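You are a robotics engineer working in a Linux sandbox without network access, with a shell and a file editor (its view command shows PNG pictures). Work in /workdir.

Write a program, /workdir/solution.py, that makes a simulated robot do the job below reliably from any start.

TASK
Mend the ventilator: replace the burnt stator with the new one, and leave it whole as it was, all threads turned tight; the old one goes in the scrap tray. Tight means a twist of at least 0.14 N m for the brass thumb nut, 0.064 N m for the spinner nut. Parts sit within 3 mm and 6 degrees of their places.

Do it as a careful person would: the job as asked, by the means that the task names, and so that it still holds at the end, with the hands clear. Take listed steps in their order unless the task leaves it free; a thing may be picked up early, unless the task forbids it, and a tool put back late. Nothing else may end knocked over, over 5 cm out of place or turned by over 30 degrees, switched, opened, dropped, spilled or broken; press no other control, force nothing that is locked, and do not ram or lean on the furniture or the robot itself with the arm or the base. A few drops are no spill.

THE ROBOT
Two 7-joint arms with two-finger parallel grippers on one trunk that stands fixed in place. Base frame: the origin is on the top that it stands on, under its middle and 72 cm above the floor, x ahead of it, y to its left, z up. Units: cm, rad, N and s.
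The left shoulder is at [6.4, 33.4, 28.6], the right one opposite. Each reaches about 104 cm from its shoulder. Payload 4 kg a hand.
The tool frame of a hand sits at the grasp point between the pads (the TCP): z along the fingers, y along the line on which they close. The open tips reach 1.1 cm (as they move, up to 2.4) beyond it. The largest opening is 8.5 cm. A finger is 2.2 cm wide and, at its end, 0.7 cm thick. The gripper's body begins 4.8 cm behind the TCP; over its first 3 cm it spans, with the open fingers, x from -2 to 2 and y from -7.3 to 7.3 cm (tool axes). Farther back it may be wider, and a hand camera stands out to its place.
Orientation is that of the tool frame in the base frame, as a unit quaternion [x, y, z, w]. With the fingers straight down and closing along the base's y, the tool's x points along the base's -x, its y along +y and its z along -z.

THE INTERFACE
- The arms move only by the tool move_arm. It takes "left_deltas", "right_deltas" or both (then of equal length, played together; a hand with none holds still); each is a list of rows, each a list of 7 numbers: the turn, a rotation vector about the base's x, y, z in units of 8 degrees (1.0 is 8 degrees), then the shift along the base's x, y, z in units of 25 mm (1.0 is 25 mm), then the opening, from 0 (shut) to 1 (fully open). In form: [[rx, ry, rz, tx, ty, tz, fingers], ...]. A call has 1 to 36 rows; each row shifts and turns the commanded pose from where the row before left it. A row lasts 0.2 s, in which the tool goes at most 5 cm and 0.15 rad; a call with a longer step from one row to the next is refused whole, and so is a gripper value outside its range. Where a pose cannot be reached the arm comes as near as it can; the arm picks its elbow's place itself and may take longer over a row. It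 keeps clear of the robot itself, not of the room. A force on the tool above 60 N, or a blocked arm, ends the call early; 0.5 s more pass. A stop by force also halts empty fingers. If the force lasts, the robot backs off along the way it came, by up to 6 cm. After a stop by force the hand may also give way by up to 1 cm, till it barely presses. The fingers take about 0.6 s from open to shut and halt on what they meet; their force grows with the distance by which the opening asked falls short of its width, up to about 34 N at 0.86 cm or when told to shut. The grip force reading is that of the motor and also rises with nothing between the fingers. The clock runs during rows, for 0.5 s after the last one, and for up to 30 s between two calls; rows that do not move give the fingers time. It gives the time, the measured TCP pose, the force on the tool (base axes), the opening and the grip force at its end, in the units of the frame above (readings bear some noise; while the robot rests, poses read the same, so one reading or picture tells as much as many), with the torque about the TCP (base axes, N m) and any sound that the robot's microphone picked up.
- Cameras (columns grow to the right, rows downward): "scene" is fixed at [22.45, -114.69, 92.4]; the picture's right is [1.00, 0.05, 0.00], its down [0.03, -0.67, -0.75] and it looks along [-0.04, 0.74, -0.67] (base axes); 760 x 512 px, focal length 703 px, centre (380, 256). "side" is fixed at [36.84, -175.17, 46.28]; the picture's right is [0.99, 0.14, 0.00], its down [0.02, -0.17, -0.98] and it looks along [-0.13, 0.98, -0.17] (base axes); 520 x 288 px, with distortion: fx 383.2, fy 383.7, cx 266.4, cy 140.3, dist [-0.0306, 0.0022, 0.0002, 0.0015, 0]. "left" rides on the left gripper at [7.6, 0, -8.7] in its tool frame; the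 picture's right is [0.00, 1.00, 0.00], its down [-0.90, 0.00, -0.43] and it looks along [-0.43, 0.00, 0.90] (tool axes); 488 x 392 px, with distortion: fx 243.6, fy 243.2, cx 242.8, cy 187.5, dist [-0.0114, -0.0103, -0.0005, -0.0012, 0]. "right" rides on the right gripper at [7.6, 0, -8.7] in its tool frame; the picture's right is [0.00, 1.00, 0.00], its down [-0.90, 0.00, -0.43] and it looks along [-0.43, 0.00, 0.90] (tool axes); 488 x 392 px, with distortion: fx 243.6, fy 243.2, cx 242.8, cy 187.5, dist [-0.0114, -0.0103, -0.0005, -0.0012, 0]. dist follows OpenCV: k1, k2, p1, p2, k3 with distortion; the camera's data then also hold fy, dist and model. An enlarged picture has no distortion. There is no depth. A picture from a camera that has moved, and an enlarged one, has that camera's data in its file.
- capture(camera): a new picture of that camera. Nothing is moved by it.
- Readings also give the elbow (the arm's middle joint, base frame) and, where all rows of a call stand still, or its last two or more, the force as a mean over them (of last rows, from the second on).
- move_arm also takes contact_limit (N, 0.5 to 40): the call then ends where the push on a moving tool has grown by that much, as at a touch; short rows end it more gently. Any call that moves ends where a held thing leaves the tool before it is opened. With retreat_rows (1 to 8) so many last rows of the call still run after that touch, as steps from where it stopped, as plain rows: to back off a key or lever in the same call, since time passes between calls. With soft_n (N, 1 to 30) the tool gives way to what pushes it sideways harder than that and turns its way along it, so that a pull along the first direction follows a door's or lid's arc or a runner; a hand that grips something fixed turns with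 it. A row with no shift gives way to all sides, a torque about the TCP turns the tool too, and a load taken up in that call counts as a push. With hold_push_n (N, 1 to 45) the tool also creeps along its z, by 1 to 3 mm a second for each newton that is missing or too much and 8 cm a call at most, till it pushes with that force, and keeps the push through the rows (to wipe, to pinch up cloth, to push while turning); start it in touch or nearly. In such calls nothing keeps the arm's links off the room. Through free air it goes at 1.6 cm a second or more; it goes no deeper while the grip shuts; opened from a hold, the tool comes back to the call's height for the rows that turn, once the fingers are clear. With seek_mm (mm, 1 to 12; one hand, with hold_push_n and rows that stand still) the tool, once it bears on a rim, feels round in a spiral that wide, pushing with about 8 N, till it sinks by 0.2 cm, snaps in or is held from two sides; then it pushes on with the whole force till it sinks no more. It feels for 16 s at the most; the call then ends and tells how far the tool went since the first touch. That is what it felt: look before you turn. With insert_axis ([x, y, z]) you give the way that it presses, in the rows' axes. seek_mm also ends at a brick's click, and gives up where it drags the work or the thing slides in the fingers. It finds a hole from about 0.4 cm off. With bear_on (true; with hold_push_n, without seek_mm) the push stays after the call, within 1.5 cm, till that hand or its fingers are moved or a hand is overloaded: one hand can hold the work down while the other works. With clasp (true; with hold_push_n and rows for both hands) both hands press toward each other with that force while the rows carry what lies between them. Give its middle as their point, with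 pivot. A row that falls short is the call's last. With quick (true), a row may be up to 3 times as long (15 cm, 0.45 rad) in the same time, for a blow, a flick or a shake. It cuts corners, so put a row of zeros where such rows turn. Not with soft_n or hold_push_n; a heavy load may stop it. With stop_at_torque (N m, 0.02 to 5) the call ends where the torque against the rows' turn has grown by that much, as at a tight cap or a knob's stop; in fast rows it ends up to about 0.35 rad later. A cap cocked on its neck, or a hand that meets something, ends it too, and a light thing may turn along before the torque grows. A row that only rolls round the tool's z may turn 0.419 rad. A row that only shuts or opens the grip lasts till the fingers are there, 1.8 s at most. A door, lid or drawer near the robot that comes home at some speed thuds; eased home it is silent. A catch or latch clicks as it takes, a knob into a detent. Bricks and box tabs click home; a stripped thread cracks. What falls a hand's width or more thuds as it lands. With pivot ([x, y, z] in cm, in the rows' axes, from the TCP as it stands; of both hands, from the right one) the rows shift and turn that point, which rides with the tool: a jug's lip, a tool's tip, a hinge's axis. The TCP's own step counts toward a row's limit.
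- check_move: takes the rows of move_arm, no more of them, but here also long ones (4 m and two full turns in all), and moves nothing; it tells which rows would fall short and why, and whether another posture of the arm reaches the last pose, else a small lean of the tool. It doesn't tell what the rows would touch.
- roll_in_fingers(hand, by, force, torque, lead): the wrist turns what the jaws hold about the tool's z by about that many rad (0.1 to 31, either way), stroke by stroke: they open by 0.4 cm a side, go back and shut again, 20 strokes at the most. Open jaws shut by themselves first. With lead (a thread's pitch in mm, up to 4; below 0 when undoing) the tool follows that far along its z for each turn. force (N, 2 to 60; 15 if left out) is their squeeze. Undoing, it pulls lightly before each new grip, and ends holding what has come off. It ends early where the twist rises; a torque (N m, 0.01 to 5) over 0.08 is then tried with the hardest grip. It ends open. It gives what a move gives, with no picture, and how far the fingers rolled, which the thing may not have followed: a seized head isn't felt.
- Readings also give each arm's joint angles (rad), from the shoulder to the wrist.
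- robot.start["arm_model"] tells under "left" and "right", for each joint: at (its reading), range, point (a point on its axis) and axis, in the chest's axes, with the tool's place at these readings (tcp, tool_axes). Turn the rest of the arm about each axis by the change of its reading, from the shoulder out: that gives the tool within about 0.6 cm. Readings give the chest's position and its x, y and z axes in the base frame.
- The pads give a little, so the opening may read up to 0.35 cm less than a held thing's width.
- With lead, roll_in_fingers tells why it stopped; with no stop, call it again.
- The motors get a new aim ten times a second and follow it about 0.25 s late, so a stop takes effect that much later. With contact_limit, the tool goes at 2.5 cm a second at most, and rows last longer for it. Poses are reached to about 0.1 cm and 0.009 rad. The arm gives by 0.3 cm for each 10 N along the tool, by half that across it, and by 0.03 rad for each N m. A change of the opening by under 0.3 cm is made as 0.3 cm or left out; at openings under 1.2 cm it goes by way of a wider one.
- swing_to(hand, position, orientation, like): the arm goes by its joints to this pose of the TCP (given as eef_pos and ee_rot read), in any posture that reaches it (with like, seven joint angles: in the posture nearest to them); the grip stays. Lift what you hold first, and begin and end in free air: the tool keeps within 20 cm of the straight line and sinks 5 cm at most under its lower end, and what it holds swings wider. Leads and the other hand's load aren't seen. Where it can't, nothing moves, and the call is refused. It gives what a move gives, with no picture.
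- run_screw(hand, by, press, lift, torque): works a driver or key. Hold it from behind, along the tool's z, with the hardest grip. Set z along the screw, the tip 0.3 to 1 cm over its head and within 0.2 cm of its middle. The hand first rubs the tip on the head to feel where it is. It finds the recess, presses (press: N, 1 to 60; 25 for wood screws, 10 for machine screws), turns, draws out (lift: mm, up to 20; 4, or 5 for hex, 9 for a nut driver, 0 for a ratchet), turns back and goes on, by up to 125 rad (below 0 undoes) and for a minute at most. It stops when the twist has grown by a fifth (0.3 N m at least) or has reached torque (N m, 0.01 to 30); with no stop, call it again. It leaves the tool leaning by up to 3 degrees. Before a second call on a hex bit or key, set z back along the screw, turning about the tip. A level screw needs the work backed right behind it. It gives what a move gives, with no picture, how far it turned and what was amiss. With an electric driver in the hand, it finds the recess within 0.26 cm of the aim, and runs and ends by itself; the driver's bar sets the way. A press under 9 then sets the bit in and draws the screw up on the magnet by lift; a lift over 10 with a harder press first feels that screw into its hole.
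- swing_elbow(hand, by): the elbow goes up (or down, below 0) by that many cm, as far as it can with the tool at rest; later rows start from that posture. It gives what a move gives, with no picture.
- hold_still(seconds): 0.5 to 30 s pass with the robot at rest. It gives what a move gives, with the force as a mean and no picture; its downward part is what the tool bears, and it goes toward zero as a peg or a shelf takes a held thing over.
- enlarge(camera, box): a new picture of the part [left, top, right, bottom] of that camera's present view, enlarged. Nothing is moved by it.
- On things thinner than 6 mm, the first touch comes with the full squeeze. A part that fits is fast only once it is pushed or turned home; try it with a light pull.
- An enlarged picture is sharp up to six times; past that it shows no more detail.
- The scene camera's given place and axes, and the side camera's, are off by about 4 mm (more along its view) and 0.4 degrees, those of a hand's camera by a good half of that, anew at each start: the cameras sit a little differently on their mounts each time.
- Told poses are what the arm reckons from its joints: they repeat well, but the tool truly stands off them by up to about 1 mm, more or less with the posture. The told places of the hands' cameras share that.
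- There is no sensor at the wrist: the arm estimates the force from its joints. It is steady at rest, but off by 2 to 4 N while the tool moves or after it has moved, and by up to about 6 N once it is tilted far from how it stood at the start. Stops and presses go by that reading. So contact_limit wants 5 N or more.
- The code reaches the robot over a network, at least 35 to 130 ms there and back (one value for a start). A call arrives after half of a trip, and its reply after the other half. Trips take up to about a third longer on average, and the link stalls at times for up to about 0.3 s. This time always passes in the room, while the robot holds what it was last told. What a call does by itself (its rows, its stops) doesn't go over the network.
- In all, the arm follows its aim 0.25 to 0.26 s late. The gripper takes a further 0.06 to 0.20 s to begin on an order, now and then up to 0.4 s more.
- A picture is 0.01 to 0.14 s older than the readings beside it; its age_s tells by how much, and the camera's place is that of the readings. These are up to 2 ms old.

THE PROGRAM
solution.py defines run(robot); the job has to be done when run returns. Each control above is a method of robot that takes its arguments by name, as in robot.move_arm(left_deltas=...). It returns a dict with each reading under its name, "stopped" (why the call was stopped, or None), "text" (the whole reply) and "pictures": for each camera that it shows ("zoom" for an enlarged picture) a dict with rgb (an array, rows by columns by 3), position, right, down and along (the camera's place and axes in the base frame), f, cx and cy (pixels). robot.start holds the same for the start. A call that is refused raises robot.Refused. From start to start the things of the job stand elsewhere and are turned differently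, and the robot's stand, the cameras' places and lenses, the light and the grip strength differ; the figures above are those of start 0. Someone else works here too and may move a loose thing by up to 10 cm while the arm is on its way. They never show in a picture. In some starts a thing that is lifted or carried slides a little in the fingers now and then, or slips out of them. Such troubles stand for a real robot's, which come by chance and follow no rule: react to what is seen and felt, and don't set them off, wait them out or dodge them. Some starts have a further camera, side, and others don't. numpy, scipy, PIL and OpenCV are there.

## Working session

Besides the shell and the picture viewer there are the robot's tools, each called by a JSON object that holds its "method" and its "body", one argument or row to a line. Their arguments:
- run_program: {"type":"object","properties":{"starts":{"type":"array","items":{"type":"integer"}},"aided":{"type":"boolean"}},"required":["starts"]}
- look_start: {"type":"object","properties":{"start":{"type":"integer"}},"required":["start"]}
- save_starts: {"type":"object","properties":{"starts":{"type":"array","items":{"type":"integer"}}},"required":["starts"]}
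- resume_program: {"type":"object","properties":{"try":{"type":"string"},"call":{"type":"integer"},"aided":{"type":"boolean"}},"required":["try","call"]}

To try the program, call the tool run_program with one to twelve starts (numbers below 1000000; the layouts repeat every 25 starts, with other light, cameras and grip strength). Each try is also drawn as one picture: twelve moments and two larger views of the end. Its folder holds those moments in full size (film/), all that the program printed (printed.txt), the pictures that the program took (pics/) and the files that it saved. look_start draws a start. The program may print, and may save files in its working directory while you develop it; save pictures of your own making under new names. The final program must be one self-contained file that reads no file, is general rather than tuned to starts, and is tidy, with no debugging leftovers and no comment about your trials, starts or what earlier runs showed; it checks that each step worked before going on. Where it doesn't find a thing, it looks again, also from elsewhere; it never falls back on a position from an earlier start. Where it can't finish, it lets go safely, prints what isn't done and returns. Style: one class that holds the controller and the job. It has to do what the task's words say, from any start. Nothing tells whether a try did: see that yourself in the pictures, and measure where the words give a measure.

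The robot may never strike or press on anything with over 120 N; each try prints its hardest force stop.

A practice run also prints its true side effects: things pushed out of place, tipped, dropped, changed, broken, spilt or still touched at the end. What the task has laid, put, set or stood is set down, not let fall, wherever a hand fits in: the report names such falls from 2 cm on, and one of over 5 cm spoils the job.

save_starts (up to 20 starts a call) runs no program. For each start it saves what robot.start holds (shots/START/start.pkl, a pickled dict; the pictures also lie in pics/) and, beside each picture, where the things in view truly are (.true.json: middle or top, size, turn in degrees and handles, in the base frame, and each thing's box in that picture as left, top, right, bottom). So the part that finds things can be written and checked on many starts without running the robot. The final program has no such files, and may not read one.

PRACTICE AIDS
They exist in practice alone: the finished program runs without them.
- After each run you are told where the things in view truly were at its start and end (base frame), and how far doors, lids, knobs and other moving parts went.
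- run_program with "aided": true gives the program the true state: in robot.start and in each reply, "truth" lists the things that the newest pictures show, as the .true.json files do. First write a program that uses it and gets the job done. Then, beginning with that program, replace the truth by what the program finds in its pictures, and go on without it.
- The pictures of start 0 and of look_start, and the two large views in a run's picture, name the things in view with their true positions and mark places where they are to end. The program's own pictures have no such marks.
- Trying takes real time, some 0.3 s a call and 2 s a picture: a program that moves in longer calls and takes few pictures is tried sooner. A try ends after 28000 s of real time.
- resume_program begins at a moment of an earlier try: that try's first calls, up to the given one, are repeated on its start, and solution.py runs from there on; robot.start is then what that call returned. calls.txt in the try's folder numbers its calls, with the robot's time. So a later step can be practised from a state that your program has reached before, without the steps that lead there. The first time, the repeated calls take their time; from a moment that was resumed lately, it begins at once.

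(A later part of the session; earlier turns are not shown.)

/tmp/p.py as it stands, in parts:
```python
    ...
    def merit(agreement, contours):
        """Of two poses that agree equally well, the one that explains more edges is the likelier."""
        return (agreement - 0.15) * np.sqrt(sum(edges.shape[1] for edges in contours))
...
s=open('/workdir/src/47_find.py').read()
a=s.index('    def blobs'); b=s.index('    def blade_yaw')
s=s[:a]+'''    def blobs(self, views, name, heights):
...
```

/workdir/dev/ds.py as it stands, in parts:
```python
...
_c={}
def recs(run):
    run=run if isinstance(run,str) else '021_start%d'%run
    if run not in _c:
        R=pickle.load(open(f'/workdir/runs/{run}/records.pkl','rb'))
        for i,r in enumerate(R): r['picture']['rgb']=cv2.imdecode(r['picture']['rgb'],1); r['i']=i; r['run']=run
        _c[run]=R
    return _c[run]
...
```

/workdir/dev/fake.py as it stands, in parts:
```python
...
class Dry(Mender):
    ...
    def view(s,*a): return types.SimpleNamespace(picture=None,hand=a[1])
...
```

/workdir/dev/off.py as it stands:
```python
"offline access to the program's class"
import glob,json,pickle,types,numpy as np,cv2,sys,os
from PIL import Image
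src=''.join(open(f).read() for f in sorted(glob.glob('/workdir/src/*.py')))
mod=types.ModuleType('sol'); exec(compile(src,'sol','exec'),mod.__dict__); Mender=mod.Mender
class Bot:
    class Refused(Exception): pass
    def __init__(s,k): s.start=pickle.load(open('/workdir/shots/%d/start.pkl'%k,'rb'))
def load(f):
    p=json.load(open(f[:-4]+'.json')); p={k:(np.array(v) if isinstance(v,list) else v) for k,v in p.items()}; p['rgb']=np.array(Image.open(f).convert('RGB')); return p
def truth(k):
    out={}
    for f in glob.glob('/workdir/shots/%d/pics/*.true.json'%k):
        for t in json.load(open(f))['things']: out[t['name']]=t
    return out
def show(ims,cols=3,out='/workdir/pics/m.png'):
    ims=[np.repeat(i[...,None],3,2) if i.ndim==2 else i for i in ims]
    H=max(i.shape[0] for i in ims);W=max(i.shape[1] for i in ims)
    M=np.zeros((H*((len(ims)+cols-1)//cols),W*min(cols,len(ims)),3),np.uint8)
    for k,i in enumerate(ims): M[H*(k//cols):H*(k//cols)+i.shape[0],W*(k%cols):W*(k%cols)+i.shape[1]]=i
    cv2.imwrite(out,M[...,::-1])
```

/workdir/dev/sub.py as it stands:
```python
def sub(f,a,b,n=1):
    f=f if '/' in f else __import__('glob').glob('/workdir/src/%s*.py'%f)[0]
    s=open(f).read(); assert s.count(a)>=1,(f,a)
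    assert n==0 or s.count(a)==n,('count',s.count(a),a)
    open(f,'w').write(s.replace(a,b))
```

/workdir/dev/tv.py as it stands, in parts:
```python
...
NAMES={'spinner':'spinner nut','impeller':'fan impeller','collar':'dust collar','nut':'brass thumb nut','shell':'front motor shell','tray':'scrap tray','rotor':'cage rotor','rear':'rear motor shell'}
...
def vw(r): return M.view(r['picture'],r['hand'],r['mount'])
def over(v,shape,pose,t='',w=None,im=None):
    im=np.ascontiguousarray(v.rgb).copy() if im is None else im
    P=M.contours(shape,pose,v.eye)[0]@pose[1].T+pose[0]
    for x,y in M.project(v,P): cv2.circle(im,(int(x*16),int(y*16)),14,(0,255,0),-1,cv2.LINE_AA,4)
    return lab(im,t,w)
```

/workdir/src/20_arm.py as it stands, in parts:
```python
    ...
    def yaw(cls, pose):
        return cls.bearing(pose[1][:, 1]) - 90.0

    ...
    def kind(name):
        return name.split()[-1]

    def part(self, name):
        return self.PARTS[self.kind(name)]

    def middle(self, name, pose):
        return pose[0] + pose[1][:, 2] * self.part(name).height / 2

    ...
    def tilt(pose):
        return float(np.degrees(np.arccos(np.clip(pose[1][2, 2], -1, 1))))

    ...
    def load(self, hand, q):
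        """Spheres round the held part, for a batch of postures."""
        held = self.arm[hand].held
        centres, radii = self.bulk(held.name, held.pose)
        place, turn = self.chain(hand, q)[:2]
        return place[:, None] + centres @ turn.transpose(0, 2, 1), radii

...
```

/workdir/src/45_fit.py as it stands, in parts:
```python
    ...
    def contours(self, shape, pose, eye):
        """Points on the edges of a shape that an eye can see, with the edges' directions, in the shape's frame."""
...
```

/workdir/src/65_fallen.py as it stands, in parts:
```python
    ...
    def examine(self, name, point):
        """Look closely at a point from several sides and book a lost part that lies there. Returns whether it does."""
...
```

```bash
cd /workdir; sed -n 150,215p src/20_arm.py; cat dev/mk.sh; cat dev/sub.py; cat dev/t23.py; cat dev/ds.py; cat dev/tv.py; ls dev runs
```

```text
                         + [(0, 0, -7.4, 2.8), (0, 0, -11, 4.0), (8.3, 0, -10.1, 2.1), (-4.3, 0, -11, 1.9),
                            (0, 0, -15, 4.2), (0, 0, -19, 4.4), (0, 0, -23, 4.4), (0, 0, -27, 4.8)])
        place, turn, points, _ = self.chain(hand, q)
        centres = place[:, None] + balls[:, :3] @ turn.transpose(0, 2, 1)
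        along = np.linspace(0, 1, 7)[None, :, None]
        links = np.concatenate([points[:, a, None] * (1 - along) + points[:, b, None] * along
                                for a, b in ((1, 3), (3, 5))], 1)
        return (centres, balls[:, 3]), (links, np.repeat([6.0, 5.0], 7))

    def spheres(self, hand, q=None, gap=FULL_GAP):
        """The arm in these postures, or as it stands now, as spheres: x, y, z, radius."""
        if q is None:
            q, gap = self.joints(hand)[None], self.now[hand + "_finger_gap"]
        return np.vstack([np.c_[centres.reshape(-1, 3), np.tile(radii, len(q))]
                          for centres, radii in self.body(hand, q, gap)])

    def load(self, hand, q):
        """Spheres round the held part, for a batch of postures."""
        held = self.arm[hand].held
        centres, radii = self.bulk(held.name, held.pose)
        place, turn = self.chain(hand, q)[:2]
        return place[:, None] + centres @ turn.transpose(0, 2, 1), radii

    @staticmethod
    def apart(centres, radii, balls):
        distance = np.linalg.norm(centres[:, :, None] - balls[:, :3], axis=3)
        return (distance - radii[:, None] - balls[:, 3]).min((1, 2))

    @staticmethod
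    def above(centres, radii, columns):
        """Least distance from spheres to upright columns (x, y, radius, top)."""
        out = np.linalg.norm(centres[:, :, None, :2] - columns[:, :2], axis=3) - columns[:, 2]
        over = centres[:, :, None, 2] - columns[:, 3]
        distance = np.hypot(np.maximum(out, 0), np.maximum(over, 0)) + np.minimum(np.maximum(out, over), 0)
        return (distance - radii[:, None]).min((1, 2))

    def outline(self, name):
        """A known thing as upright columns: x, y, radius, top."""
        kind, (place, turn) = self.kind(name), self.things[name]
        if turn[2, 2] < 0.999:
            centres, radii = self.bulk(name, (place, turn))
            return np.c_[centres[:, :2], radii, centres[:, 2] + radii]
        if kind == "base":
            shape = [(x, y, 2.2, self.BASE_TOP) for x in (-4.6, -1.5, 1.5, 4.6) for y in (-5.6, -2.8, 0, 2.8, 5.6)]
        elif kind == "rotor":
            shape = [(0, 0, 3.7, 6.0), (0, 0, 0.5, self.SHAFT_TOP)]
            shape += [(*stud[:2], 0.5, self.STUD_TOP) for stud in self.STUDS.values()]
        elif kind == "tray":
            shape = [(*(self.spin(side) @ [6.6, along, 0])[:2], 0.7, 2.5)
                     for side in (0, 90, 180, 270) for along in np.arange(-6.4, 6.5, 1.6)] + [(0, 0, 6.5, -2.0)]
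        elif kind == "stator":
            shape = [(0, 0, 3.7, 4.3)] + [(x, y, 1.3, 3.2) for x in (-2.5, 2.5) for y in (-2.5, 2.5)]
        else:
            part = self.part(name)
            shape = [(0, 0, part.radius, min(part.height, 2.3)), (0, 0, part.width / 2, part.height)]
        shape = np.array(shape, float)
        return np.c_[place[:2] + shape[:, :2] @ turn[:2, :2].T, shape[:, 2], place[2] + shape[:, 3]]

    def obstacles(self, skip=()):
        """Columns for the arms' feet, for known things and for whatever else stands on the bench."""
        feet = [(*arm.points[0, :2], 4.8, 30.0) for arm in self.arm.values()]
        return np.vstack([feet, self.columns] + [self.outline(name) for name in self.things if name not in skip])

    def clearance(self, hand, q, gap, skip=(), rival=None):
        """Free room round the arm and its load for a batch of postures."""
        robot = np.vstack([self.MAST + [0, 0, 0, 0.7], self.spheres(self.other(hand)) if rival is None else rival])
cd /workdir; (cat src/*.py dev/tap.py dev/aid.py; for f in "$@"; do cat dev/$f.py; done; echo; echo "def run(robot): practise(JOB,robot)") > solution.py; python3 -m pyflakes solution.py 2>/dev/null; python3 -c "import ast;ast.parse(open('/workdir/solution.py').read())"
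def sub(f,a,b,n=1):
    f=f if '/' in f else __import__('glob').glob('/workdir/src/%s*.py'%f)[0]
    s=open(f).read(); assert s.count(a)>=1,(f,a)
    assert n==0 or s.count(a)==n,('count',s.count(a),a)
    open(f,'w').write(s.replace(a,b))
"examine() on the recorded falls, also with the wrong kind"
from t16 import *
class E(Mender):
    def vantage(s,*a): return 'left',s.vs
    def tour(s,h,p): return p
    def zoom(s,*a): s.k+=1; return s.vs[s.k-1]
    def graspable(s,n): return True
    def fit_freely(s,*a):
        r=super().fit_freely(*a); s.log+=' free t%.0f a%.2f n%d'%(s.tilt(r[0]),r[1],len(a[0])); return r
    def fit(s,*a):
        r=super().fit(*a); s.log+=' upright a%.2f z%.2f'%(r[1],r[0][0][2]); return r
m=E(Bot(0)); wrong='-w' in sys.argv
for run in [a for a in sys.argv[1:] if a!='-w']:
    for c in cases('024_start'+run):
        t=true_of(c); name=c[0]['name']; k=M.kind(name)
        if not t or t['centre'][2]<0: continue
        z=[r for r in c if r['fn']=='fallen'][-3:]; w=[r for r in c if r['fn']=='wide'][-3:]; r=z[-1]
        m.arm[r['hand']].tint=r['tint']; m.front=33; m.vs=[vw(r) for r in z]
        for nm in ([n for n in('spinner','collar','first nut') if m.kind(n)!=k] if wrong else [name]):
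            m.things=dict(r['things']); m.seats=r['seats']; m.built=set(r['built'])-{nm}; m.lost=[nm]; m.k=0; m.log=''; t0=time.time()
            m.things.setdefault(nm,m.seats[nm])
            g=[p for _,p in m.blobs([vw(r) for r in w],nm,np.arange(0.8,17,1.2))]
            g=[np.array(p) for p in g if np.linalg.norm((np.array(p)-t['centre'])[:2])<(5.5 if not wrong else m.looks(name).field-1)]
            if not g:
                if not wrong: print(run,r['i'],name,'no blob')
                continue
            ok=m.examine(nm,g[0]); p=m.things[nm]
            print(run,r['i'],name,'as',nm,'true',t['centre'],t['tilt'],'blob',(g[0]-t['centre']).round(1),ok,m.log,ok and ((m.middle(nm,p)-t['centre']).round(2),round(m.tilt(p)),'lost' if m.lost else 'built' if nm in m.built else 'stands'),'%.0fs'%(time.time()-t0),flush=True)
"the recorded pictures"
import pickle,cv2,numpy as np,glob
from off import *
_c={}
def recs(run):
    run=run if isinstance(run,str) else '021_start%d'%run
    if run not in _c:
        R=pickle.load(open(f'/workdir/runs/{run}/records.pkl','rb'))
        for i,r in enumerate(R): r['picture']['rgb']=cv2.imdecode(r['picture']['rgb'],1); r['i']=i; r['run']=run
        _c[run]=R
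    return _c[run]
def lab(im,t,w=None):
    im=np.ascontiguousarray(im).copy()
    if w: im=cv2.resize(im,(w,int(im.shape[0]*w/im.shape[1])),interpolation=cv2.INTER_AREA)
    cv2.putText(im,t,(3,12),0,0.42,(255,0,255),1); return im
def sheet(run,idx,cols=5,w=380):
    R=recs(run); show([lab(R[i]['picture']['rgb'],'%d %s %s'%(i,R[i]['fn'],R[i]['name']),w) for i in idx],cols)
from ds import *
import time
from scipy.spatial.transform import Rotation
M=Mender(Bot(0))
NAMES={'spinner':'spinner nut','impeller':'fan impeller','collar':'dust collar','nut':'brass thumb nut','shell':'front motor shell','tray':'scrap tray','rotor':'cage rotor','rear':'rear motor shell'}
def tp(r,name,near=None):
    k=M.kind(name); out=[]
    for t in r['truth']:
        if t['name']!=NAMES.get(k,name): continue
        yaw=t['yaw']-90; c=np.array(t.get('centre',t.get('top')),float); c[2]=t['foot_top_z'][0] if 'foot_top_z' in t else 0
        if k=='impeller': c=c-M.spin(yaw)@[0.42,0.5,0]
        out.append((c,M.spin(yaw)))
    if near is not None: out.sort(key=lambda o:np.linalg.norm(o[0]-near))
    return out[0] if out else None
def vw(r): return M.view(r['picture'],r['hand'],r['mount'])
def over(v,shape,pose,t='',w=None,im=None):
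    im=np.ascontiguousarray(v.rgb).copy() if im is None else im
    P=M.contours(shape,pose,v.eye)[0]@pose[1].T+pose[0]
    for x,y in M.project(v,P): cv2.circle(im,(int(x*16),int(y*16)),14,(0,255,0),-1,cv2.LINE_AA,4)
    return lab(im,t,w)
dev:
aid.py
aid2.py
allfake.sh
b1.py
b2.py
base.py
ch.py
d.py
drops.py
ds.py
e1.py
e2.py
e3.py
e4.py
e5.py
ed1.py
ed2.py
exp.py
fake.py
juggle.py
kin.py
lg.sh
lint.py
mk.sh
mont.py
off.py
ortho.py
plot.py
reg.py
slip.py
sph.py
src_bak1
src_bak2
src_bak3
src_bak4
sub.py
t1.py
t10.py
t11.py
t12.py
t13.py
t14.py
t15.py
t16.py
t17.py
t18.py
t19.py
t2.py
t20.py
t21.py
t22.py
t23.py
t24.py
t25.py
t26.py
t27.py
t28.py
t29.py
t3.py
t30.py
t31.py
t32.py
t4.py
t5.py
t6.py
t7.py
t8.py
t9.py
tap.py
tv.py

runs:
002_start1
004_start8
005_start8
006_start8
007_start8
008_start8
009_start8
010_start8
011_start8
012_start8
013_start8
014_start8
015_start0
015_start17
015_start2
015_start3
015_start4
015_start9
016_start8
017_start8
018_start8
019_start8
020_start3
021_start0
021_start1
021_start3
021_start9
022_start26
022_start28
022_start34
022_start42
023_start25
023_start27
023_start28
023_start29
023_start31
023_start32
023_start33
023_start44
024_start35
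024_start36
024_start37
024_start49
025_start53
025_start55
025_start60
025_start62
026_start53
026_start55
027_start56
027_start57
027_start59
027_start61
027_start64
027_start66
027_start69
027_start71
033_start72
033_start73
033_start74
033_start76
033_start78
033_start79
033_start83
033_start84
034_start72
034_start74
034_start76
034_start83
```

```bash
cd /workdir; cp -r src dev/src_bak5; cd dev; python3 - <<'E'
from sub import sub
sub('47','0 if kind == "spinner" else 12), frame)','0 if kind in ("spinner", "impeller") else 12), frame)')
E
cat tap.py aid.py; cat t16.py; cat t32.py; cat reg.py
```

```text
# ---------------------------------------------------------------- practice only
import pickle, traceback, time
NAMES={'spinner':'spinner nut','impeller':'fan impeller','collar':'dust collar','nut':'brass thumb nut','shell':'front motor shell','tray':'scrap tray','rotor':'cage rotor','rear':'rear motor shell'}
class Tap:
    def __init__(s,robot):
        s.r=robot; s.start=robot.start; s.Refused=robot.Refused; s.n=0; s.f=open('log.txt','w'); s.truth=s.start.get('truth',[]); s.known={}; s.note(s.truth); s.t=0
    def note(s,truth):
        for n in {t['name'] for t in truth}: s.known[n]=[t for t in truth if t['name']==n]
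    def say(s,*a):
        print('[%d %.0fs]'%(s.n,s.t),*a); print('#',*a,file=s.f,flush=True)
    def __getattr__(s,fn):
        def call(**k):
            s.n+=1
            try: r=getattr(s.r,fn)(**k)
            except s.Refused as e:
                s.say('REFUSED',fn,str(e)[:200]); raise
            if 'truth' in r: s.truth=r['truth']; s.note(s.truth)
            s.t=r.get('time',s.t)
            h=k.get('hand') or ('left' if 'left_deltas' in k else 'right' if 'right_deltas' in k else None)
            opts={a:(len(b) if 'deltas' in a else b) for a,b in k.items() if a not in('like','orientation')}
            extra=[l[:220] for l in r['text'].split('\n') if l and not l.startswith(('left_','right_','chest','time','every row','head pan')) and 'joints allow' not in l]
            line='%d %.1f %s %s'%(s.n,s.t,fn,opts)
            if h and h+'_eef_pos' in r:
                R=Rotation.from_quat(r[h+'_ee_rot']).as_matrix()
                line+=' p%s yaw%.0f F%s T%s gap%.2f gf%.0f q%s'%(r[h+'_eef_pos'],Mender.yaw((0,R))+180,r[h+'_force'],r[h+'_wrist_torque'],r[h+'_finger_gap'],r[h+'_grip_force'],np.round(r[h+'_joint angles'],2).tolist())
            print(line,extra or '',file=s.f,flush=True)
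            if fn in('move_arm','swing_to','hold_still') and any(('as was asked' not in e and 'mean' not in e and 'elbow' not in e) for e in extra): s.say('   !',fn,extra)
            return r
        return call
def brief(t): return '%s %s y%.0f t%s'%(t['name'][:9],t.get('centre',t.get('top')),t['yaw'],t.get('tilt'))
class Watched(Mender):
    records=[]
    def keep(s,fn,name,view,**more):
        if view is None: return
        pic=dict(view.picture); pic['rgb']=cv2.imencode('.jpg',pic['rgb'],[cv2.IMWRITE_JPEG_QUALITY,96,cv2.IMWRITE_JPEG_SAMPLING_FACTOR,cv2.IMWRITE_JPEG_SAMPLING_FACTOR_444])[1]
        h=view.hand; held=s.arm[h].held
        s.records.append(dict(fn=fn,name=name,hand=h,picture=pic,mount=s.arm[h].mount.copy(),tint=s.arm[h].tint.copy(),tool=s.pose(h),gap=s.now[h+'_finger_gap'],call=s.robot.n,truth=s.robot.truth,
            things={n:(p.copy(),t.copy()) for n,(p,t) in s.things.items()},seats={n:(p.copy(),t.copy()) for n,(p,t) in s.seats.items()},built=set(s.built),held=held and dict(vars(held)),**more))
    def snap(s,h):
        v=super().snap(h); s.keep('snap',None,v); return v
    def true_pose(s,name,near=None,fresh=False):
        key=NAMES.get(s.kind(name),name); ts=[t for t in s.robot.truth if t['name']==key] if fresh else s.robot.known.get(key,[])
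        out=[]
        for t in ts:
            yaw=t['yaw']-90; k=s.kind(name)
            if k=='tray':
                c=np.array(t.get('centre',t.get('top')),float); c[2]=0; out.append((c,s.spin(s.wrap(yaw,90)),t)); continue
            c=np.array(t['centre'],float); c[2]=t['foot_top_z'][0]
            if k=='impeller': c=c-s.spin(yaw)@[0.42,0.5,0]
            out.append((c,s.spin(yaw),t))
        if near is not None: out.sort(key=lambda o:np.linalg.norm(o[0]-near))
        return out[0] if out else None
def traced(cls,*names):
    for n in names:
        def wrapper(s,*a,_f=getattr(cls,n),_n=n,**k):
            def fmt(x): return np.round(x,2).tolist() if isinstance(x,(np.ndarray,float)) else tuple(map(fmt,x)) if isinstance(x,tuple) else (x.name,round(x.yaw),x.lean,round(np.ptp(x.rolls))) if isinstance(x,SimpleNamespace) else x
            s.robot.say(_n,*map(fmt,a)); r=_f(s,*a,**k)
            if r is False: s.robot.say('   ',_n,'-> False')
            return r
        setattr(cls,n,wrapper)
traced(Watched,'take','set_down','insert','wind','tighten','comes_off','search','regain','examine','undo','screw_on','install','park','scrap','put_aside','lose','bar_blades','unwind','swing','withdraw')
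def practise(cls,robot,job='mend'):
    tap=Tap(robot); m=cls(tap)
    try: getattr(m,job)(); tap.say('DONE')
    except Exception as e:
        tap.say('FAILED',repr(e)); print(traceback.format_exc()[-1800:])
    finally:
        pickle.dump(m.records,open('records.pkl','wb')); pickle.dump(dict(bare=m.bare,columns=m.columns,things=m.things,bounds=m.bounds,front=m.front,seats=m.seats,built=m.built),open('chart.pkl','wb'))
class Checked(Watched):
    "the real program; the truth is only compared and logged"
    ctx=None; last=None
    def zoom(s,h,middle,radius):
        v=super().zoom(h,middle,radius); s.keep(s.ctx[0],s.ctx[1],v,guess=s.ctx[2]); return v
    def fit(s,*a):
        r=super().fit(*a); s.last=round(float(r[1]),2); return r
    def versus(s,name,pose):
        t=s.true_pose(name,pose[0],True)
        if not t: return 'no truth'
        per={'stator':90,'shell':180,'impeller':360,'tray':90}.get(s.kind(name))
        return 'err %s %s tilt %s'%((pose[0]-t[0]).round(2).tolist(),round(s.wrap(s.yaw(pose)-s.yaw(t),per),1) if per else '',t[2].get('tilt'))
    def inspect(s,h,name,pose=None):
        guess=pose or s.things[name]; s.ctx=('inspect',name,guess); r=super().inspect(h,name,pose); p=s.things[name] if r else guess
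        s.robot.say('   inspect' if pose is None else '   try',name,r,s.last,p[0].round(2).tolist(),s.versus(name,p),'built' if name in s.built else '','rec',len(s.records)-1); return r
    def inspect_held(s,h):
        held=s.arm[h].held; p0=s.compose(s.pose(h),held.pose); s.ctx=('held',held.name,p0); r=super().inspect_held(h); p=s.compose(s.pose(h),held.pose)
        s.robot.say('   held',held.name,r,s.last,'moved',(p[0]-p0[0]).round(2).tolist(),'tilt %.1f'%np.degrees(np.arccos(min(1,p[1][2,2]))),s.versus(held.name,p),'rec',len(s.records)-1); return r
    def inspect_seat(s,h,name):
        s.ctx=('seat',name,s.seats[name]); super().inspect_seat(h,name); t=s.true_pose('rear',None,True); off=s.STUDS.get(name,np.zeros(3))
        s.robot.say('   seat',name,s.last,t and ('err',(s.seats[name][0]-t[0]-t[1]@off)[:2].round(2).tolist()),round(s.yaw(s.seats[name]),1),[brief(t) for t in s.robot.truth if 'rear' in t['name'] or 'rotor' in t['name']])
    def survey(s):
        super().survey()
        s.robot.say('survey',s.worker,'front',s.front,'bounds',s.bounds,{h:(a.mount.round(2).tolist(),a.tint.round(2).tolist()) for h,a in s.arm.items()},'columns',len(s.columns))
        for n in ('burnt stator','impeller','new stator','tray'):
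            t=s.true_pose(n,s.things[n][0]); s.robot.say('   ',n,s.things[n][0].round(2).tolist(),round(s.yaw(s.things[n]),1),t and (t[0].round(2).tolist(),round(s.yaw(t),1)))
    def regain(s,name):
        s.robot.capture(camera='scene'); s.robot.say('LOST',name,[brief(t) for t in s.robot.truth if t['name']==NAMES.get(s.kind(name),name)]); return super().regain(name)
    def guesses(s,views,name,heights):
        r=super().guesses(views,name,heights)
        if len(views)>1: s.robot.say('   guesses',name,np.round(r,1).tolist(),'recs to',len(s.records)-1)
        return r
    def fit_freely(s,*a):
        t0=time.process_time(); r=super().fit_freely(*a); s.robot.say('      free fit',len(a[0]),'views',s.middle(a[1],r[0]).round(2).tolist(),'tilt %.0f toward %.0f a %.2f'%(s.tilt(r[0]),s.bearing(r[0][1][:,2]),r[1]),'cpu %.0f'%(time.process_time()-t0)); s.last=None; return r
    def examine(s,name,point):
        s.ctx=('fallen',name,(point,np.eye(3))); r=super().examine(name,point); p=s.things[name]
        s.robot.say('   examined',name,r,r and (s.middle(name,p).round(2).tolist(),round(s.tilt(p)),s.last),'lost' if name in s.lost else 'built' if name in s.built else 'stands','TRUE',[brief(t) for t in s.robot.known.get(NAMES.get(s.kind(name),name),[])],'rec',len(s.records)-1); return r
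    def stand_up(s,name,g,righted,landing):
        s.robot.say('stand_up',name,g.hand,'yaw',g.yaw,'lean %.0f -> %.0f left %.0f'%(np.degrees(np.arctan2(-g.pose[1][2,0]*-1,-g.pose[1][2,2]))*-1,g.lean,g.left),'width',g.width,'rating %.1f'%g.rating,'to',landing[0].round(1).tolist(),landing[1]); return super().stand_up(name,g,righted,landing)
    def pinch(s,h,w,*a):
        r=super().pinch(h,w,*a)
        if not r: s.robot.say('   pinch failed')
        return r
    def close_in(s,*a):
        r=super().close_in(*a)
        if not r: s.robot.say('   close_in failed')
        return r
    def travel(s,h,goal,gap=None):
        try: return super().travel(h,goal,gap)
        except s.Blocked: s.robot.say('   BLOCKED',h,goal[0].round(1).tolist(),round(s.yaw(goal)+180)); raise
    def centre_impeller(s,stroke):
        super().centre_impeller(stroke); s.robot.capture(camera='scene'); s.robot.say('centred; first',round(s.blades_at_first),[brief(t) for t in s.robot.truth if t['name'] in('fan impeller','cage rotor')])
    def mend(s):
        super().mend(); s.robot.capture(camera='scene'); s.robot.say([brief(t) for t in s.robot.truth])
JOB=Checked
"free fits on the recorded falls"
from tv import *
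def cases(run):
    R=recs(run); out=[]; cur=[]
    for r in R:
        if r['fn'] in('wide','fallen'): cur.append(r)
        elif cur and r['fn']!='snap': out.append(cur); cur=[]
    return out+([cur] if cur else [])
def true_of(c):
    name=c[0]['name']; z=[r for r in c if r['fn']=='fallen']; g=z[-1]['guess'][0]
    ts=[t for r in z for t in r['truth'] if t['name']==NAMES.get(M.kind(name),name) and np.linalg.norm(np.array(t['centre'])-g)<0.5]
    return ts[-1] if ts else None
if __name__=='__main__':
    rng=np.random.default_rng(0); ims=[]
    for run in sys.argv[1:]:
        for c in cases('024_start'+run):
            t=true_of(c); name=c[0]['name']; k=M.kind(name)
            if not t or (t['tilt']==0 and k in('shell','stator') and rng.random()<0.6): continue
            z=[r for r in c if r['fn']=='fallen'][-3:]; vs=[vw(r) for r in z]; t0=time.time()
            mid=np.array(t['centre'])+rng.uniform(-1,1,3)*[0.25,0.25,0.8]
            p,a=M.fit_freely(vs,k,mid); cen=p[0]+p[1][:,2]*M.PARTS[k].height/2
            print(run,z[-1]['i'],name,'true',t['centre'],t['tilt'],'fit',(cen-t['centre']).round(2),round(np.degrees(np.arccos(min(1,p[1][2,2])))),'a %.2f'%a,'%.0fs'%(time.time()-t0),flush=True)
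            if t['tilt']: ims+=[over(v,k,p,'%s %d'%(run,z[-1]['i']),250) for v in (vs*3)[:3]]
    show(ims,6,'/workdir/pics/m%s.png'%sys.argv[1])
"held impeller fits with various spans"
from tv import *
import glob
m=Mender(Bot(0)); import ds
for d in sorted(glob.glob('/workdir/runs/02[3-7]_*')+glob.glob('/workdir/runs/03[34]_*')):
    run=d.split('/')[-1]
    for r in recs(run):
        if r['fn']!='held' or r['name']!='impeller': continue
        g=r['guess']; t=tp(r,'impeller',g[0]); v=vw(r); frame=m.spin(m.yaw(r['tool'])+180); out=''
        if t is None: continue
        tt=[x for x in r['truth'] if x['name']=='fan impeller'][0]
        for spans in((0.9,0.15,0.9,0,12),(0.9,0.15,0.9,0,0),(0.9,0.15,0,0,0)):
            f,a=m.fit([v],'impeller',g,spans,frame); out+=' | %s tilt %.1f a %.2f e %.2f'%(((f[0]-g[0])@frame).round(2),m.tilt(f),a,((f[0]-t[0])@frame)[0])
        print(run,r['i'],r['held']['lean'],'true',((t[0]-g[0])@frame).round(2),tt.get('tilt'),out,flush=True)
    ds._c.clear()
"regression of the upright fits on the recorded close looks"
from tv import *
from types import SimpleNamespace
from collections import defaultdict
class R_(Mender):
    def zoom(s,h,m,r): return s.v
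    def snap(s,h): return s.v
    def pose(s,h): return s.tl if hasattr(s,'tl') else super().pose(h)
    def fit(s,*a):
        r=super().fit(*a); s.last=r[1]; return r
m=R_(Bot(0)); S=defaultdict(list)
for run in sys.argv[1:]:
    for r in recs(run):
        if r['fn'] not in('inspect','held','seat'): continue
        h=r['hand']; name=r['name']; k=m.kind(name); m.v=vw(r); m.tl=r['tool']; m.arm[h].tint=r['tint']; m.arm[h].aim=r['tool']
        m.things=dict(r['things']); m.seats=dict(r['seats']); m.built=set(r['built']); g=r['guess']
        t=tp(r,name,g[0]); tt=[x for x in r['truth'] if x['name']==NAMES.get(k,name)]
        t0=time.time()
        if r['fn']=='inspect':
            booked=name in m.things and np.allclose(m.things[name][0],g[0])
            ok=m.inspect(h,name,None if booked else g); there=t is not None and np.linalg.norm(t[0]-g[0])<min(0.4*m.looks(name).field+.2,3.0)
            e=(m.things[name][0]-t[0]) if ok and t else None
            bad= ok!=there or (ok and np.linalg.norm(e[:2])>(0.5 if k=='tray' else 0.22))
        elif r['fn']=='held':
            m.arm[h].held=SimpleNamespace(**r['held']); ok=m.inspect_held(h); p=m.compose(m.tl,m.arm[h].held.pose); e=p[0]-t[0] if t else None; m.arm[h].held=None
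            there=True; bad=not ok or e is None or np.linalg.norm(e[:2])>0.22
        else:
            m.inspect_seat(h,name); t=tp(r,'rear'); ok=m.last>0.3; there=True
            e=None if t is None else (m.seats[name][0]-t[0]-t[1]@m.STUDS.get(name,np.zeros(3)))*[1,1,0]; bad=not ok or (e is not None and np.linalg.norm(e)>0.22)
        if ok and e is not None: S[r['fn'],k].append((np.linalg.norm(e[:2]),m.last,time.time()-t0))
        if bad: print(run,r['i'],r['fn'],name,'ok',ok,'there',there,'a %.2f'%m.last,None if e is None else e.round(2),[x.get('tilt') for x in tt],flush=True)
    _c=__import__('ds')._c; _c.clear()
for k in sorted(S):
    a=np.array(S[k]); print(k,len(a),'err med %.3f max %.2f'%(np.median(a[:,0]),a[:,0].max()),'agree min %.2f p10 %.2f med %.2f'%(a[:,1].min(),np.percentile(a[:,1],10),np.median(a[:,1])),'t %.1f'%a[:,2].mean())
```

```bash
cd /workdir/dev; cat > t33.py <<'E'
"examine() on all recorded close tours"
from tv import *
import glob,ds,sys,pickle,os
class E(Mender):
    def vantage(s,*a): return 'left',s.vs
    def tour(s,h,p): return p
    def zoom(s,*a): s.k+=1; return s.vs[s.k-1]
    def graspable(s,n): return True
    def fit_freely(s,*a):
        r=super().fit_freely(*a); s.log+=' free t%.0f z%.1f a%.2f n%d'%(s.tilt(r[0]),s.middle(a[1],r[0])[2],r[1],len(a[0])); return r
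    def fit(s,*a):
        r=super().fit(*a); s.log+=' upright a%.2f z%.2f'%(r[1],r[0][0][2]); return r
def groups():
    if os.path.exists('/tmp/fallen.pkl'): return pickle.load(open('/tmp/fallen.pkl','rb'))
    out=[]
    for d in sorted(glob.glob('/workdir/runs/02[5-9]_*')+glob.glob('/workdir/runs/0[3-9]*_*')):
        run=d.split('/')[-1]
        if not os.path.exists(d+'/records.pkl'): continue
        cur=[]
        for r in recs(run):
            if r['fn']!='fallen': continue
            if cur and not np.allclose(cur[0]['guess'][0],r['guess'][0]): out.append(cur); cur=[]
            cur.append(r)
        if cur: out.append(cur)
        ds._c.clear()
    pickle.dump(out,open('/tmp/fallen.pkl','wb')); return out
if __name__=='__main__':
    m=E(Bot(0)); G=groups(); print(len(G))
    for n,c in enumerate(G):
        if len(sys.argv)>1 and not eval(sys.argv[1]): continue
        r=c[-1]; name=r['name']; k=m.kind(name); g=r['guess'][0]
        ts=[t for q in c for t in q['truth'] if t['name']==NAMES.get(k,name)]; ts.sort(key=lambda t:np.linalg.norm(t['centre']-g)); t=ts[0] if ts else dict(centre=[99,99,99],tilt=None)
        m.arm[r['hand']].tint=r['tint']; m.front=33; m.vs=[vw(q) for q in c]
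        m.things=dict(r['things']); m.seats=r['seats']; m.built=set(r['built'])-{name}; m.lost=[name]; m.k=0; m.log=''; t0=time.time()
        m.things.setdefault(name,m.seats[name])
        ok=m.examine(name,g); p=m.things[name]
        print(n,r['run'],r['i'],name,'true',t['centre'],t['tilt'],'blob',(g-t['centre']).round(1),ok,m.log,ok and ((m.middle(name,p)-t['centre']).round(2),round(m.tilt(p)),'lost' if m.lost else 'built' if name in m.built else 'stands'),'%.0fs'%(time.time()-t0),flush=True)
E
timeout 560 python3 t33.py 2>&1 | tail -60
```

```text
76
0 027_start56 36 spinner true [99, 99, 99] None blob [-72.7 -85.6 -97. ] True  free t176 z1.2 a0.59 n4 (array([-72.52, -85.65, -97.84]), 176, 'lost') 12s
1 027_start56 48 spinner true [26.5, 5.2, 1.2] 0 blob [-0.   0.  -0.4] True  free t3 z1.2 a0.41 n4 upright a0.39 z0.07 (array([-0.05,  0.04, -0.05]), 0, 'stands') 12s
2 027_start56 62 impeller true [19.3, 25.6, 12.1] 0 blob [ 0.2 -1.1 -1.7] True  free t1 z12.1 a0.61 n4 upright a0.62 z10.37 (array([-0.13, -0.65, -0.  ]), 0, 'built') 67s
3 027_start56 91 shell true [19.3, 25.0, 7.0] 0 blob [-0.2  0.  -1.4] True  free t0 z7.0 a0.65 n4 upright a0.65 z5.17 (array([ 0.  , -0.04, -0.  ]), 0, 'built') 202s
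4 027_start56 116 shell true [99, 99, 99] None blob [-97.4 -76.6 -98.2] True  free t162 z1.8 a0.49 n3 (array([-97.25, -76.54, -97.2 ]), 162, 'lost') 137s
```

```bash
cd /workdir/dev; ps aux --sort=-%cpu | head -5; python3 - <<'E'
from t33 import *
G=groups()
for n,c in enumerate(G):
    r=c[-1]; name=r['name']; k=M.kind(name); g=r['guess'][0]
    ts=[t for q in c for t in q['truth'] if t['name']==NAMES.get(k,name)]; ts.sort(key=lambda t:np.linalg.norm(t['centre']-g)); t=ts[0] if ts else dict(centre=None,tilt=None)
    print(n,r['run'],r['i'],name,len(c),g.round(1),t['centre'],t['tilt'])
E
grep -n "examined\|free fit\|LOST\|guesses\|FAILED" ../runs/033_start73/printed.txt
```

```text
USER       PID %CPU %MEM    VSZ   RSS TTY      STAT START   TIME COMMAND
root       462  0.6  0.0      0     0 ?        I    05:31   0:53 [kdamond.0]
root         1  0.6  0.3  65592 13176 ?        S<Ll 05:31   0:51 /process_api --firecracker-init --addr 0.0.0.0:2024 --max-ws-buffer-size 32768 --block-local-connections --log-vsock-port 5002 --control-vsock-port 5001 --listen-vsock-port 2024 --tcp-readiness-only --auth-required
root      2663  0.0  0.0      0     0 ?        I    06:13   0:01 [kworker/1:2-mm_percpu_wq]
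0 027_start56 36 spinner 4 [26.3 13.4  2. ] None None
1 027_start56 48 spinner 4 [26.5  5.2  0.8] [26.5, 5.2, 1.2] 0
2 027_start56 62 impeller 4 [19.5 24.5 10.4] [19.3, 25.6, 12.1] 0
3 027_start56 91 shell 4 [19.1 25.   5.6] [19.3, 25.0, 7.0] 0
4 027_start56 116 shell 3 [ 1.6 22.4  0.8] None None
5 027_start56 128 shell 4 [14.1  7.4  2. ] [14.4, 7.4, 1.8] 180
6 027_start56 140 shell 4 [10.3 13.3  2. ] [10.5, 13.3, 1.9] 174
7 027_start56 158 shell 4 [10.3 13.2  2. ] [10.5, 13.3, 1.9] 174
8 027_start56 176 shell 4 [10.3 13.3  2. ] [10.5, 13.3, 1.9] 174
9 027_start56 194 shell 4 [10.3 13.2  2. ] [10.5, 13.3, 1.9] 174
10 027_start56 212 shell 4 [10.3 13.2  2. ] [10.5, 13.3, 1.9] 174
11 027_start56 230 shell 4 [10.3 13.2  2. ] [10.5, 13.3, 1.9] 174
12 027_start56 248 shell 4 [10.3 13.3  2. ] [10.5, 13.3, 1.9] 174
13 027_start56 266 shell 4 [10.3 13.3  2. ] [10.5, 13.3, 1.9] 174
14 027_start56 284 shell 4 [10.3 12.9  2. ] [10.5, 13.3, 1.9] 174
15 027_start57 43 collar 4 [ 14.2 -10.    9.2] [14.3, -10.0, 9.5] 0
16 027_start57 81 shell 4 [14.2  2.6  0.8] [14.3, 2.7, 1.8] 0
17 027_start57 95 shell 4 [7.7 3.9 2. ] [7.7, 3.9, 1.8] 0
18 027_start57 108 shell 4 [7.7 3.7 2. ] [7.5, 3.5, 1.8] 0
19 027_start57 120 shell 4 [ 16.7 -46.    0.8] [16.7, -46.1, 1.8] 0
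20 027_start57 141 second nut 4 [ 3.6 -9.8  0.8] [3.6, -9.7, 0.9] 0
21 027_start59 35 spinner 4 [ 24.1 -24.4   0.8] [322.5, -14.5, -70.6] 132
22 027_start59 43 spinner 4 [-13.7 -10.6   0.8] [322.5, -14.5, -70.6] 132
23 027_start59 51 spinner 4 [  7.4 -30.1   0.8] [322.5, -14.5, -70.6] 132
24 027_start61 39 impeller 4 [ 19.5 -15.    9.2] [19.3, -14.3, 12.1] 0
25 027_start61 65 second nut 4 [18.3 -8.4  3.2] [18.5, -8.5, 3.3] 0
26 027_start61 77 second nut 4 [18.4 -8.4  3.2] [18.5, -8.5, 3.3] 0
27 027_start61 89 second nut 4 [19.3 -4.3  0.8] [19.6, -4.2, 0.9] 0
28 027_start61 107 burnt stator 4 [ 19.2 -14.7   4.4] [19.2, -15.0, 4.3] 0
29 027_start61 131 shell 4 [  6.  -18.4   0.8] [6.1, -18.6, 1.8] 0
30 027_start61 143 shell 4 [ 22.  -40.1   0.8] [22.2, -40.2, 1.8] 0
31 027_start61 165 second nut 4 [ 16.1 -12.    9.2] [16.3, -12.1, 8.9] 0
32 027_start61 190 impeller 4 [27.4 50.9  0.8] [27.7, 51.2, 1.7] 0
33 027_start61 211 spinner 4 [ 19.2 -15.   15.2] [19.2, -15.1, 15.2] 0
34 027_start66 39 impeller 4 [ -4.3 -22.    0.8] None None
35 027_start66 52 collar 4 [ 11.4 -12.6   5.6] None None
36 027_start66 60 collar 4 [-3.8 -4.8  0.8] None None
37 027_start69 43 collar 4 [19.2 25.2  9.2] [19.2, 25.0, 9.5] 0
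38 027_start69 67 shell 4 [19.  25.2  5.6] [19.2, 25.0, 7.0] 0
39 027_start69 85 burnt stator 4 [19.1 25.2  4.4] [19.2, 24.9, 4.3] 0
40 027_start69 112 shell 4 [ 28.3 -10.2   0.8] [28.9, -10.0, 1.8] 0
41 027_start69 130 second nut 4 [21.  37.3  0.8] [21.0, 37.3, 0.9] 0
42 027_start69 155 collar 4 [19.1 25.1  9.2] [19.1, 25.0, 9.5] 0
43 027_start71 43 collar 4 [ 19.1 -14.8   9.2] [19.3, -14.9, 9.5] 0
44 027_start71 60 first nut 4 [ 18.2 -17.1   8. ] [18.3, -17.1, 8.3] 180
45 027_start71 72 first nut 4 [ 17.1 -38.2   0.8] [17.1, -38.5, 1.1] 90
46 027_start71 84 first nut 4 [ 17.1 -38.3   0.8] [17.1, -38.5, 1.1] 90
47 027_start71 96 first nut 4 [ 17.1 -38.3   0.8] [17.1, -38.5, 1.1] 90
48 027_start71 108 first nut 4 [ 17.  -38.2   0.8] [17.1, -38.5, 1.1] 90
49 027_start71 120 first nut 4 [ 17.1 -38.2   0.8] [17.1, -38.5, 1.1] 90
50 027_start71 132 first nut 4 [ 24.3 -42.9   0.8] [24.4, -42.9, 0.9] 0
51 027_start71 146 second nut 4 [  9.  -11.1   0.8] [9.1, -11.3, 0.9] 180
52 027_start71 158 second nut 4 [ 16.3 -37.4   0.8] [16.4, -37.4, 1.0] 57
53 027_start71 170 second nut 4 [ 7.1 11.2  0.8] [7.5, 11.1, 0.9] 0
54 027_start71 183 shell 4 [ 19.1 -14.8   5.6] [19.2, -15.0, 7.0] 0
55 027_start71 206 new stator 4 [ 27.6 -30.    3.2] [27.8, -29.9, 2.2] 0
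56 027_start71 248 new stator 4 [-26.  -71.3   2. ] None None
57 027_start71 260 new stator 4 [-25.7  38.4   5.6] None None
58 027_start71 272 new stator 4 [-25.7 -70.    3.2] None None
59 027_start71 292 new stator 4 [-28.3  41.8   0.8] None None
60 027_start71 304 new stator 4 [-28.3  40.8   2. ] None None
61 027_start71 316 new stator 4 [-24.3  42.5   4.4] None None
62 027_start71 328 new stator 4 [-26.  -72.3   2. ] None None
63 027_start71 340 new stator 4 [-26.3  43.6   3.2] None None
64 033_start72 45 collar 4 [ 25.6 -10.1   0.8] [25.7, -10.0, 0.7] 0
65 033_start72 76 new stator 4 [ 11.9 -53.3   3.2] [12.3, -53.1, 2.2] 180
66 033_start72 90 new stator 4 [ 14.4 -40.3   3.2] [14.5, -40.2, 2.2] 180
67 033_start73 68 shell 4 [-6.6 -7.7  0.8] [-6.6, -8.1, 1.8] 0
68 033_start74 52 second nut 4 [21.8 39.6  0.8] [21.7, 39.4, 1.1] 90
69 033_start74 64 second nut 4 [24.1 38.2  0.8] [24.2, 38.2, 0.9] 0
70 033_start74 116 impeller 4 [28.7  4.   0.8] [29.0, 5.1, 1.7] 0
71 033_start76 60 burnt stator 4 [ 14.3 -10.    4.4] [14.2, -10.1, 4.3] 0
72 033_start78 79 first nut 4 [ 6.5 25.3  0.8] [6.8, 25.1, 0.9] 0
73 033_start83 64 new stator 4 [ 17.8 -30.4   3.2] [18.1, -30.3, 2.2] 0
74 033_start84 40 impeller 4 [ 19.6 -44.7   0.8] [19.6, -44.0, 1.7] 0
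75 034_start76 35 spinner 4 [14.1 -9.9 15.2] [14.1, -10.0, 15.2] 0
92:[558 894s] LOST shell ['front mot [-6.6, -8.1, 1.8] y90 t0']
95:[580 921s]    guesses shell [[-6.6, -7.7, 0.8], [-14.0, -19.8, 0.8], [-19.6, 3.6, 4.4]] recs to 60
97:[609 947s]       free fit 4 views [-6.63, -8.07, 0.4] tilt 179 toward 143 a 0.43 cpu 135
98:[609 947s]    examined shell True ([-6.63, -8.07, 0.4], 179, None) lost TRUE ['front mot [-6.6, -8.1, 1.8] y90 t0'] rec 68
99:[609 947s] FAILED RuntimeError('no hand can get at the shell')
114:    s.robot.capture(camera='scene'); s.robot.say('LOST',name,[brief(t) for t in s.robot.truth if t['name']==NAMES.get(s.kind(name),name)]); return super().regain(name)
```

```bash
cd /workdir/dev; python3 - <<'E'
from sub import sub
sub('45','''        shifts = np.array(list(product(reach, reach, 2.5 * np.arange(-5, 6)))) * step
''','''        rises = np.arange((part.height / 2 - middle[2]) / step, 13.0, 2.5)
        shifts = np.array(list(product(reach, reach, rises[rises > -13.0]))) * step
''')
sub('45','''        return max(fits, key=lambda fit: self.merit(fit[1], [self.contours(kind, fit[0], view.eye) for view in views]))
''','''        return max(fits, key=lambda fit: (self.middle(kind, fit[0])[2] > 0.3 * part.height,
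                                          self.merit(fit[1], [self.contours(kind, fit[0], view.eye) for view in views])))
''')
E
(timeout 570 python3 t33.py "n in (67,16,40,29,5)" > /tmp/a.txt 2>&1 &  timeout 570 python3 t33.py "n in (64,65,66,68,69,70,71,72,73,74,75,44,45,51,52,20,1)" > /tmp/b.txt 2>&1; wait); cat /tmp/a.txt /tmp/b.txt
```

```text
76
5 027_start56 128 shell true [14.4, 7.4, 1.8] 180 blob [-0.3 -0.   0.2] True  free t160 z2.2 a0.41 n4 (array([-0.22, -0.09,  0.45]), 160, 'lost') 114s
16 027_start57 81 shell true [14.3, 2.7, 1.8] 0 blob [-0.1 -0.1 -1. ] True  free t0 z1.7 a0.69 n4 upright a0.68 z-0.06 (array([-0.01,  0.02, -0.  ]), 0, 'stands') 102s
29 027_start61 131 shell true [6.1, -18.6, 1.8] 0 blob [-0.1  0.2 -1. ] True  free t0 z1.8 a0.73 n4 upright a0.73 z-0.02 (array([ 0.01,  0.07, -0.  ]), 0, 'stands') 98s
40 027_start69 112 shell true [28.9, -10.0, 1.8] 0 blob [-0.6 -0.2 -1. ] True  free t0 z1.8 a0.72 n4 upright a0.71 z-0.01 (array([ 0.13,  0.06, -0.  ]), 0, 'stands') 98s
67 033_start73 68 shell true [-6.6, -8.1, 1.8] 0 blob [ 0.   0.4 -1. ] False  free t130 z1.6 a0.18 n4 False 91s
76
1 027_start56 48 spinner true [26.5, 5.2, 1.2] 0 blob [-0.   0.  -0.4] True  free t20 z1.2 a0.41 n4 upright a0.39 z0.07 (array([-0.05,  0.04, -0.05]), 0, 'stands') 11s
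20 027_start57 141 second nut true [3.6, -9.7, 0.9] 0 blob [-0.  -0.1 -0.1] True  free t1 z0.9 a0.60 n4 upright a0.58 z-0.00 (array([ 0.03, -0.06,  0.  ]), 0, 'stands') 11s
44 027_start71 60 first nut true [18.3, -17.1, 8.3] 180 blob [-0.1  0.  -0.3] True  free t179 z8.3 a0.46 n4 (array([-0.07,  0.08, -0.05]), 179, 'lost') 13s
45 027_start71 72 first nut true [17.1, -38.5, 1.1] 90 blob [ 0.   0.3 -0.3] True  free t90 z1.0 a0.47 n3 (array([ 0.01,  0.06, -0.15]), 90, 'lost') 8s
51 027_start71 146 second nut true [9.1, -11.3, 0.9] 180 blob [-0.1  0.2 -0.1] True  free t180 z0.8 a0.50 n4 (array([-0.02,  0.08, -0.05]), 180, 'lost') 12s
52 027_start71 158 second nut true [16.4, -37.4, 1.0] 57 blob [-0.1 -0.  -0.2] True  free t58 z1.0 a0.47 n4 (array([ 0.05, -0.  , -0.03]), 58, 'lost') 10s
64 033_start72 45 collar true [25.7, -10.0, 0.7] 0 blob [-0.1 -0.1  0.1] True  free t1 z0.6 a0.53 n4 upright a0.51 z-0.06 (array([-0.08, -0.08,  0.  ]), 0, 'stands') 9s
65 033_start72 76 new stator true [12.3, -53.1, 2.2] 180 blob [-0.4 -0.2  1. ] True  free t1 z2.1 a0.64 n4 upright a0.65 z-0.03 (array([ 0.03, -0.1 , -0.05]), 0, 'stands') 25s
66 033_start72 90 new stator true [14.5, -40.2, 2.2] 180 blob [-0.1 -0.1  1. ] True  free t0 z2.0 a0.50 n4 upright a0.51 z-0.17 (array([-0.02, -0.04, -0.05]), 0, 'stands') 22s
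68 033_start74 52 second nut true [21.7, 39.4, 1.1] 90 blob [ 0.1  0.2 -0.3] True  free t90 z1.0 a0.45 n3 (array([ 0.06,  0.06, -0.08]), 90, 'lost') 7s
69 033_start74 64 second nut true [24.2, 38.2, 0.9] 0 blob [-0.1  0.  -0.1] True  free t1 z0.9 a0.63 n3 upright a0.62 z-0.05 (array([ 0.03, -0.02,  0.  ]), 0, 'stands') 8s
70 033_start74 116 impeller true [29.0, 5.1, 1.7] 0 blob [-0.3 -1.1 -0.9] True  free t2 z1.7 a0.65 n4 upright a0.64 z-0.03 (array([-0.08, -0.73,  0.  ]), 0, 'stands') 32s
71 033_start76 60 burnt stator true [14.2, -10.1, 4.3] 0 blob [0.1 0.1 0.1] True  free t1 z4.2 a0.52 n4 upright a0.53 z2.04 (array([-0.01,  0.07, -0.  ]), 0, 'built') 23s
72 033_start78 79 first nut true [6.8, 25.1, 0.9] 0 blob [-0.3  0.2 -0.1] True  free t11 z0.8 a0.65 n4 upright a0.64 z-0.09 (array([-0.04,  0.  ,  0.  ]), 0, 'stands') 10s
73 033_start83 64 new stator true [18.1, -30.3, 2.2] 0 blob [-0.3 -0.1  1. ] True  free t2 z2.1 a0.72 n4 upright a0.75 z-0.02 (array([-0.01,  0.08, -0.05]), 0, 'stands') 23s
74 033_start84 40 impeller true [19.6, -44.0, 1.7] 0 blob [ 0.  -0.7 -0.9] True  free t0 z1.7 a0.66 n4 upright a0.66 z0.01 (array([-0.24, -0.53,  0.  ]), 0, 'stands') 32s
75 034_start76 35 spinner true [14.1, -10.0, 15.2] 0 blob [0.  0.1 0. ] True  free t1 z15.4 a0.46 n4 upright a0.44 z14.22 (array([-0.  ,  0.04, -0.01]), 0, 'built') 13s
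```

```bash
cd /workdir/dev; cat > t34.py <<'E'
from t33 import *
G=groups(); c=G[67]; vs=[vw(q) for q in c]; t=tp(c[-1],'shell'); print(t, M.yaw(t))
f,a=M.fit(vs,'shell',t,(0.5,0.5,0.9,6)); print(f[0],a)
for v in vs: print(v.eye.round(1), M.fit([v],'shell',t,(0.5,0.5,0,6))[1])
show([over(v,'shell',t,'',480) for v in vs],2)
E
python3 t34.py; grep -n "def show" -A6 off.py
```

```text
(array([-6.6, -8.1,  0. ]), array([[1., 0., 0.],
       [0., 1., 0.],
       [0., 0., 1.]])) 0.0
[-6.6082793  -8.07961803 -0.01516795] 0.6131621492235462
[14.2 -0.4 30. ] 0.6337171795064159
[15.4 -8.  30.1] 0.6174207737391478
[ 13.9 -15.4  30.1] 0.6175349764820738
[ 10.  -21.9  30.1] 0.6144454963676869
16:def show(ims,cols=3,out='/workdir/pics/m.png'):
17-    ims=[np.repeat(i[...,None],3,2) if i.ndim==2 else i for i in ims]
18-    H=max(i.shape[0] for i in ims);W=max(i.shape[1] for i in ims)
19-    M=np.zeros((H*((len(ims)+cols-1)//cols),W*min(cols,len(ims)),3),np.uint8)
20-    for k,i in enumerate(ims): M[H*(k//cols):H*(k//cols)+i.shape[0],W*(k%cols):W*(k%cols)+i.shape[1]]=i
21-    cv2.imwrite(out,M[...,::-1])
```

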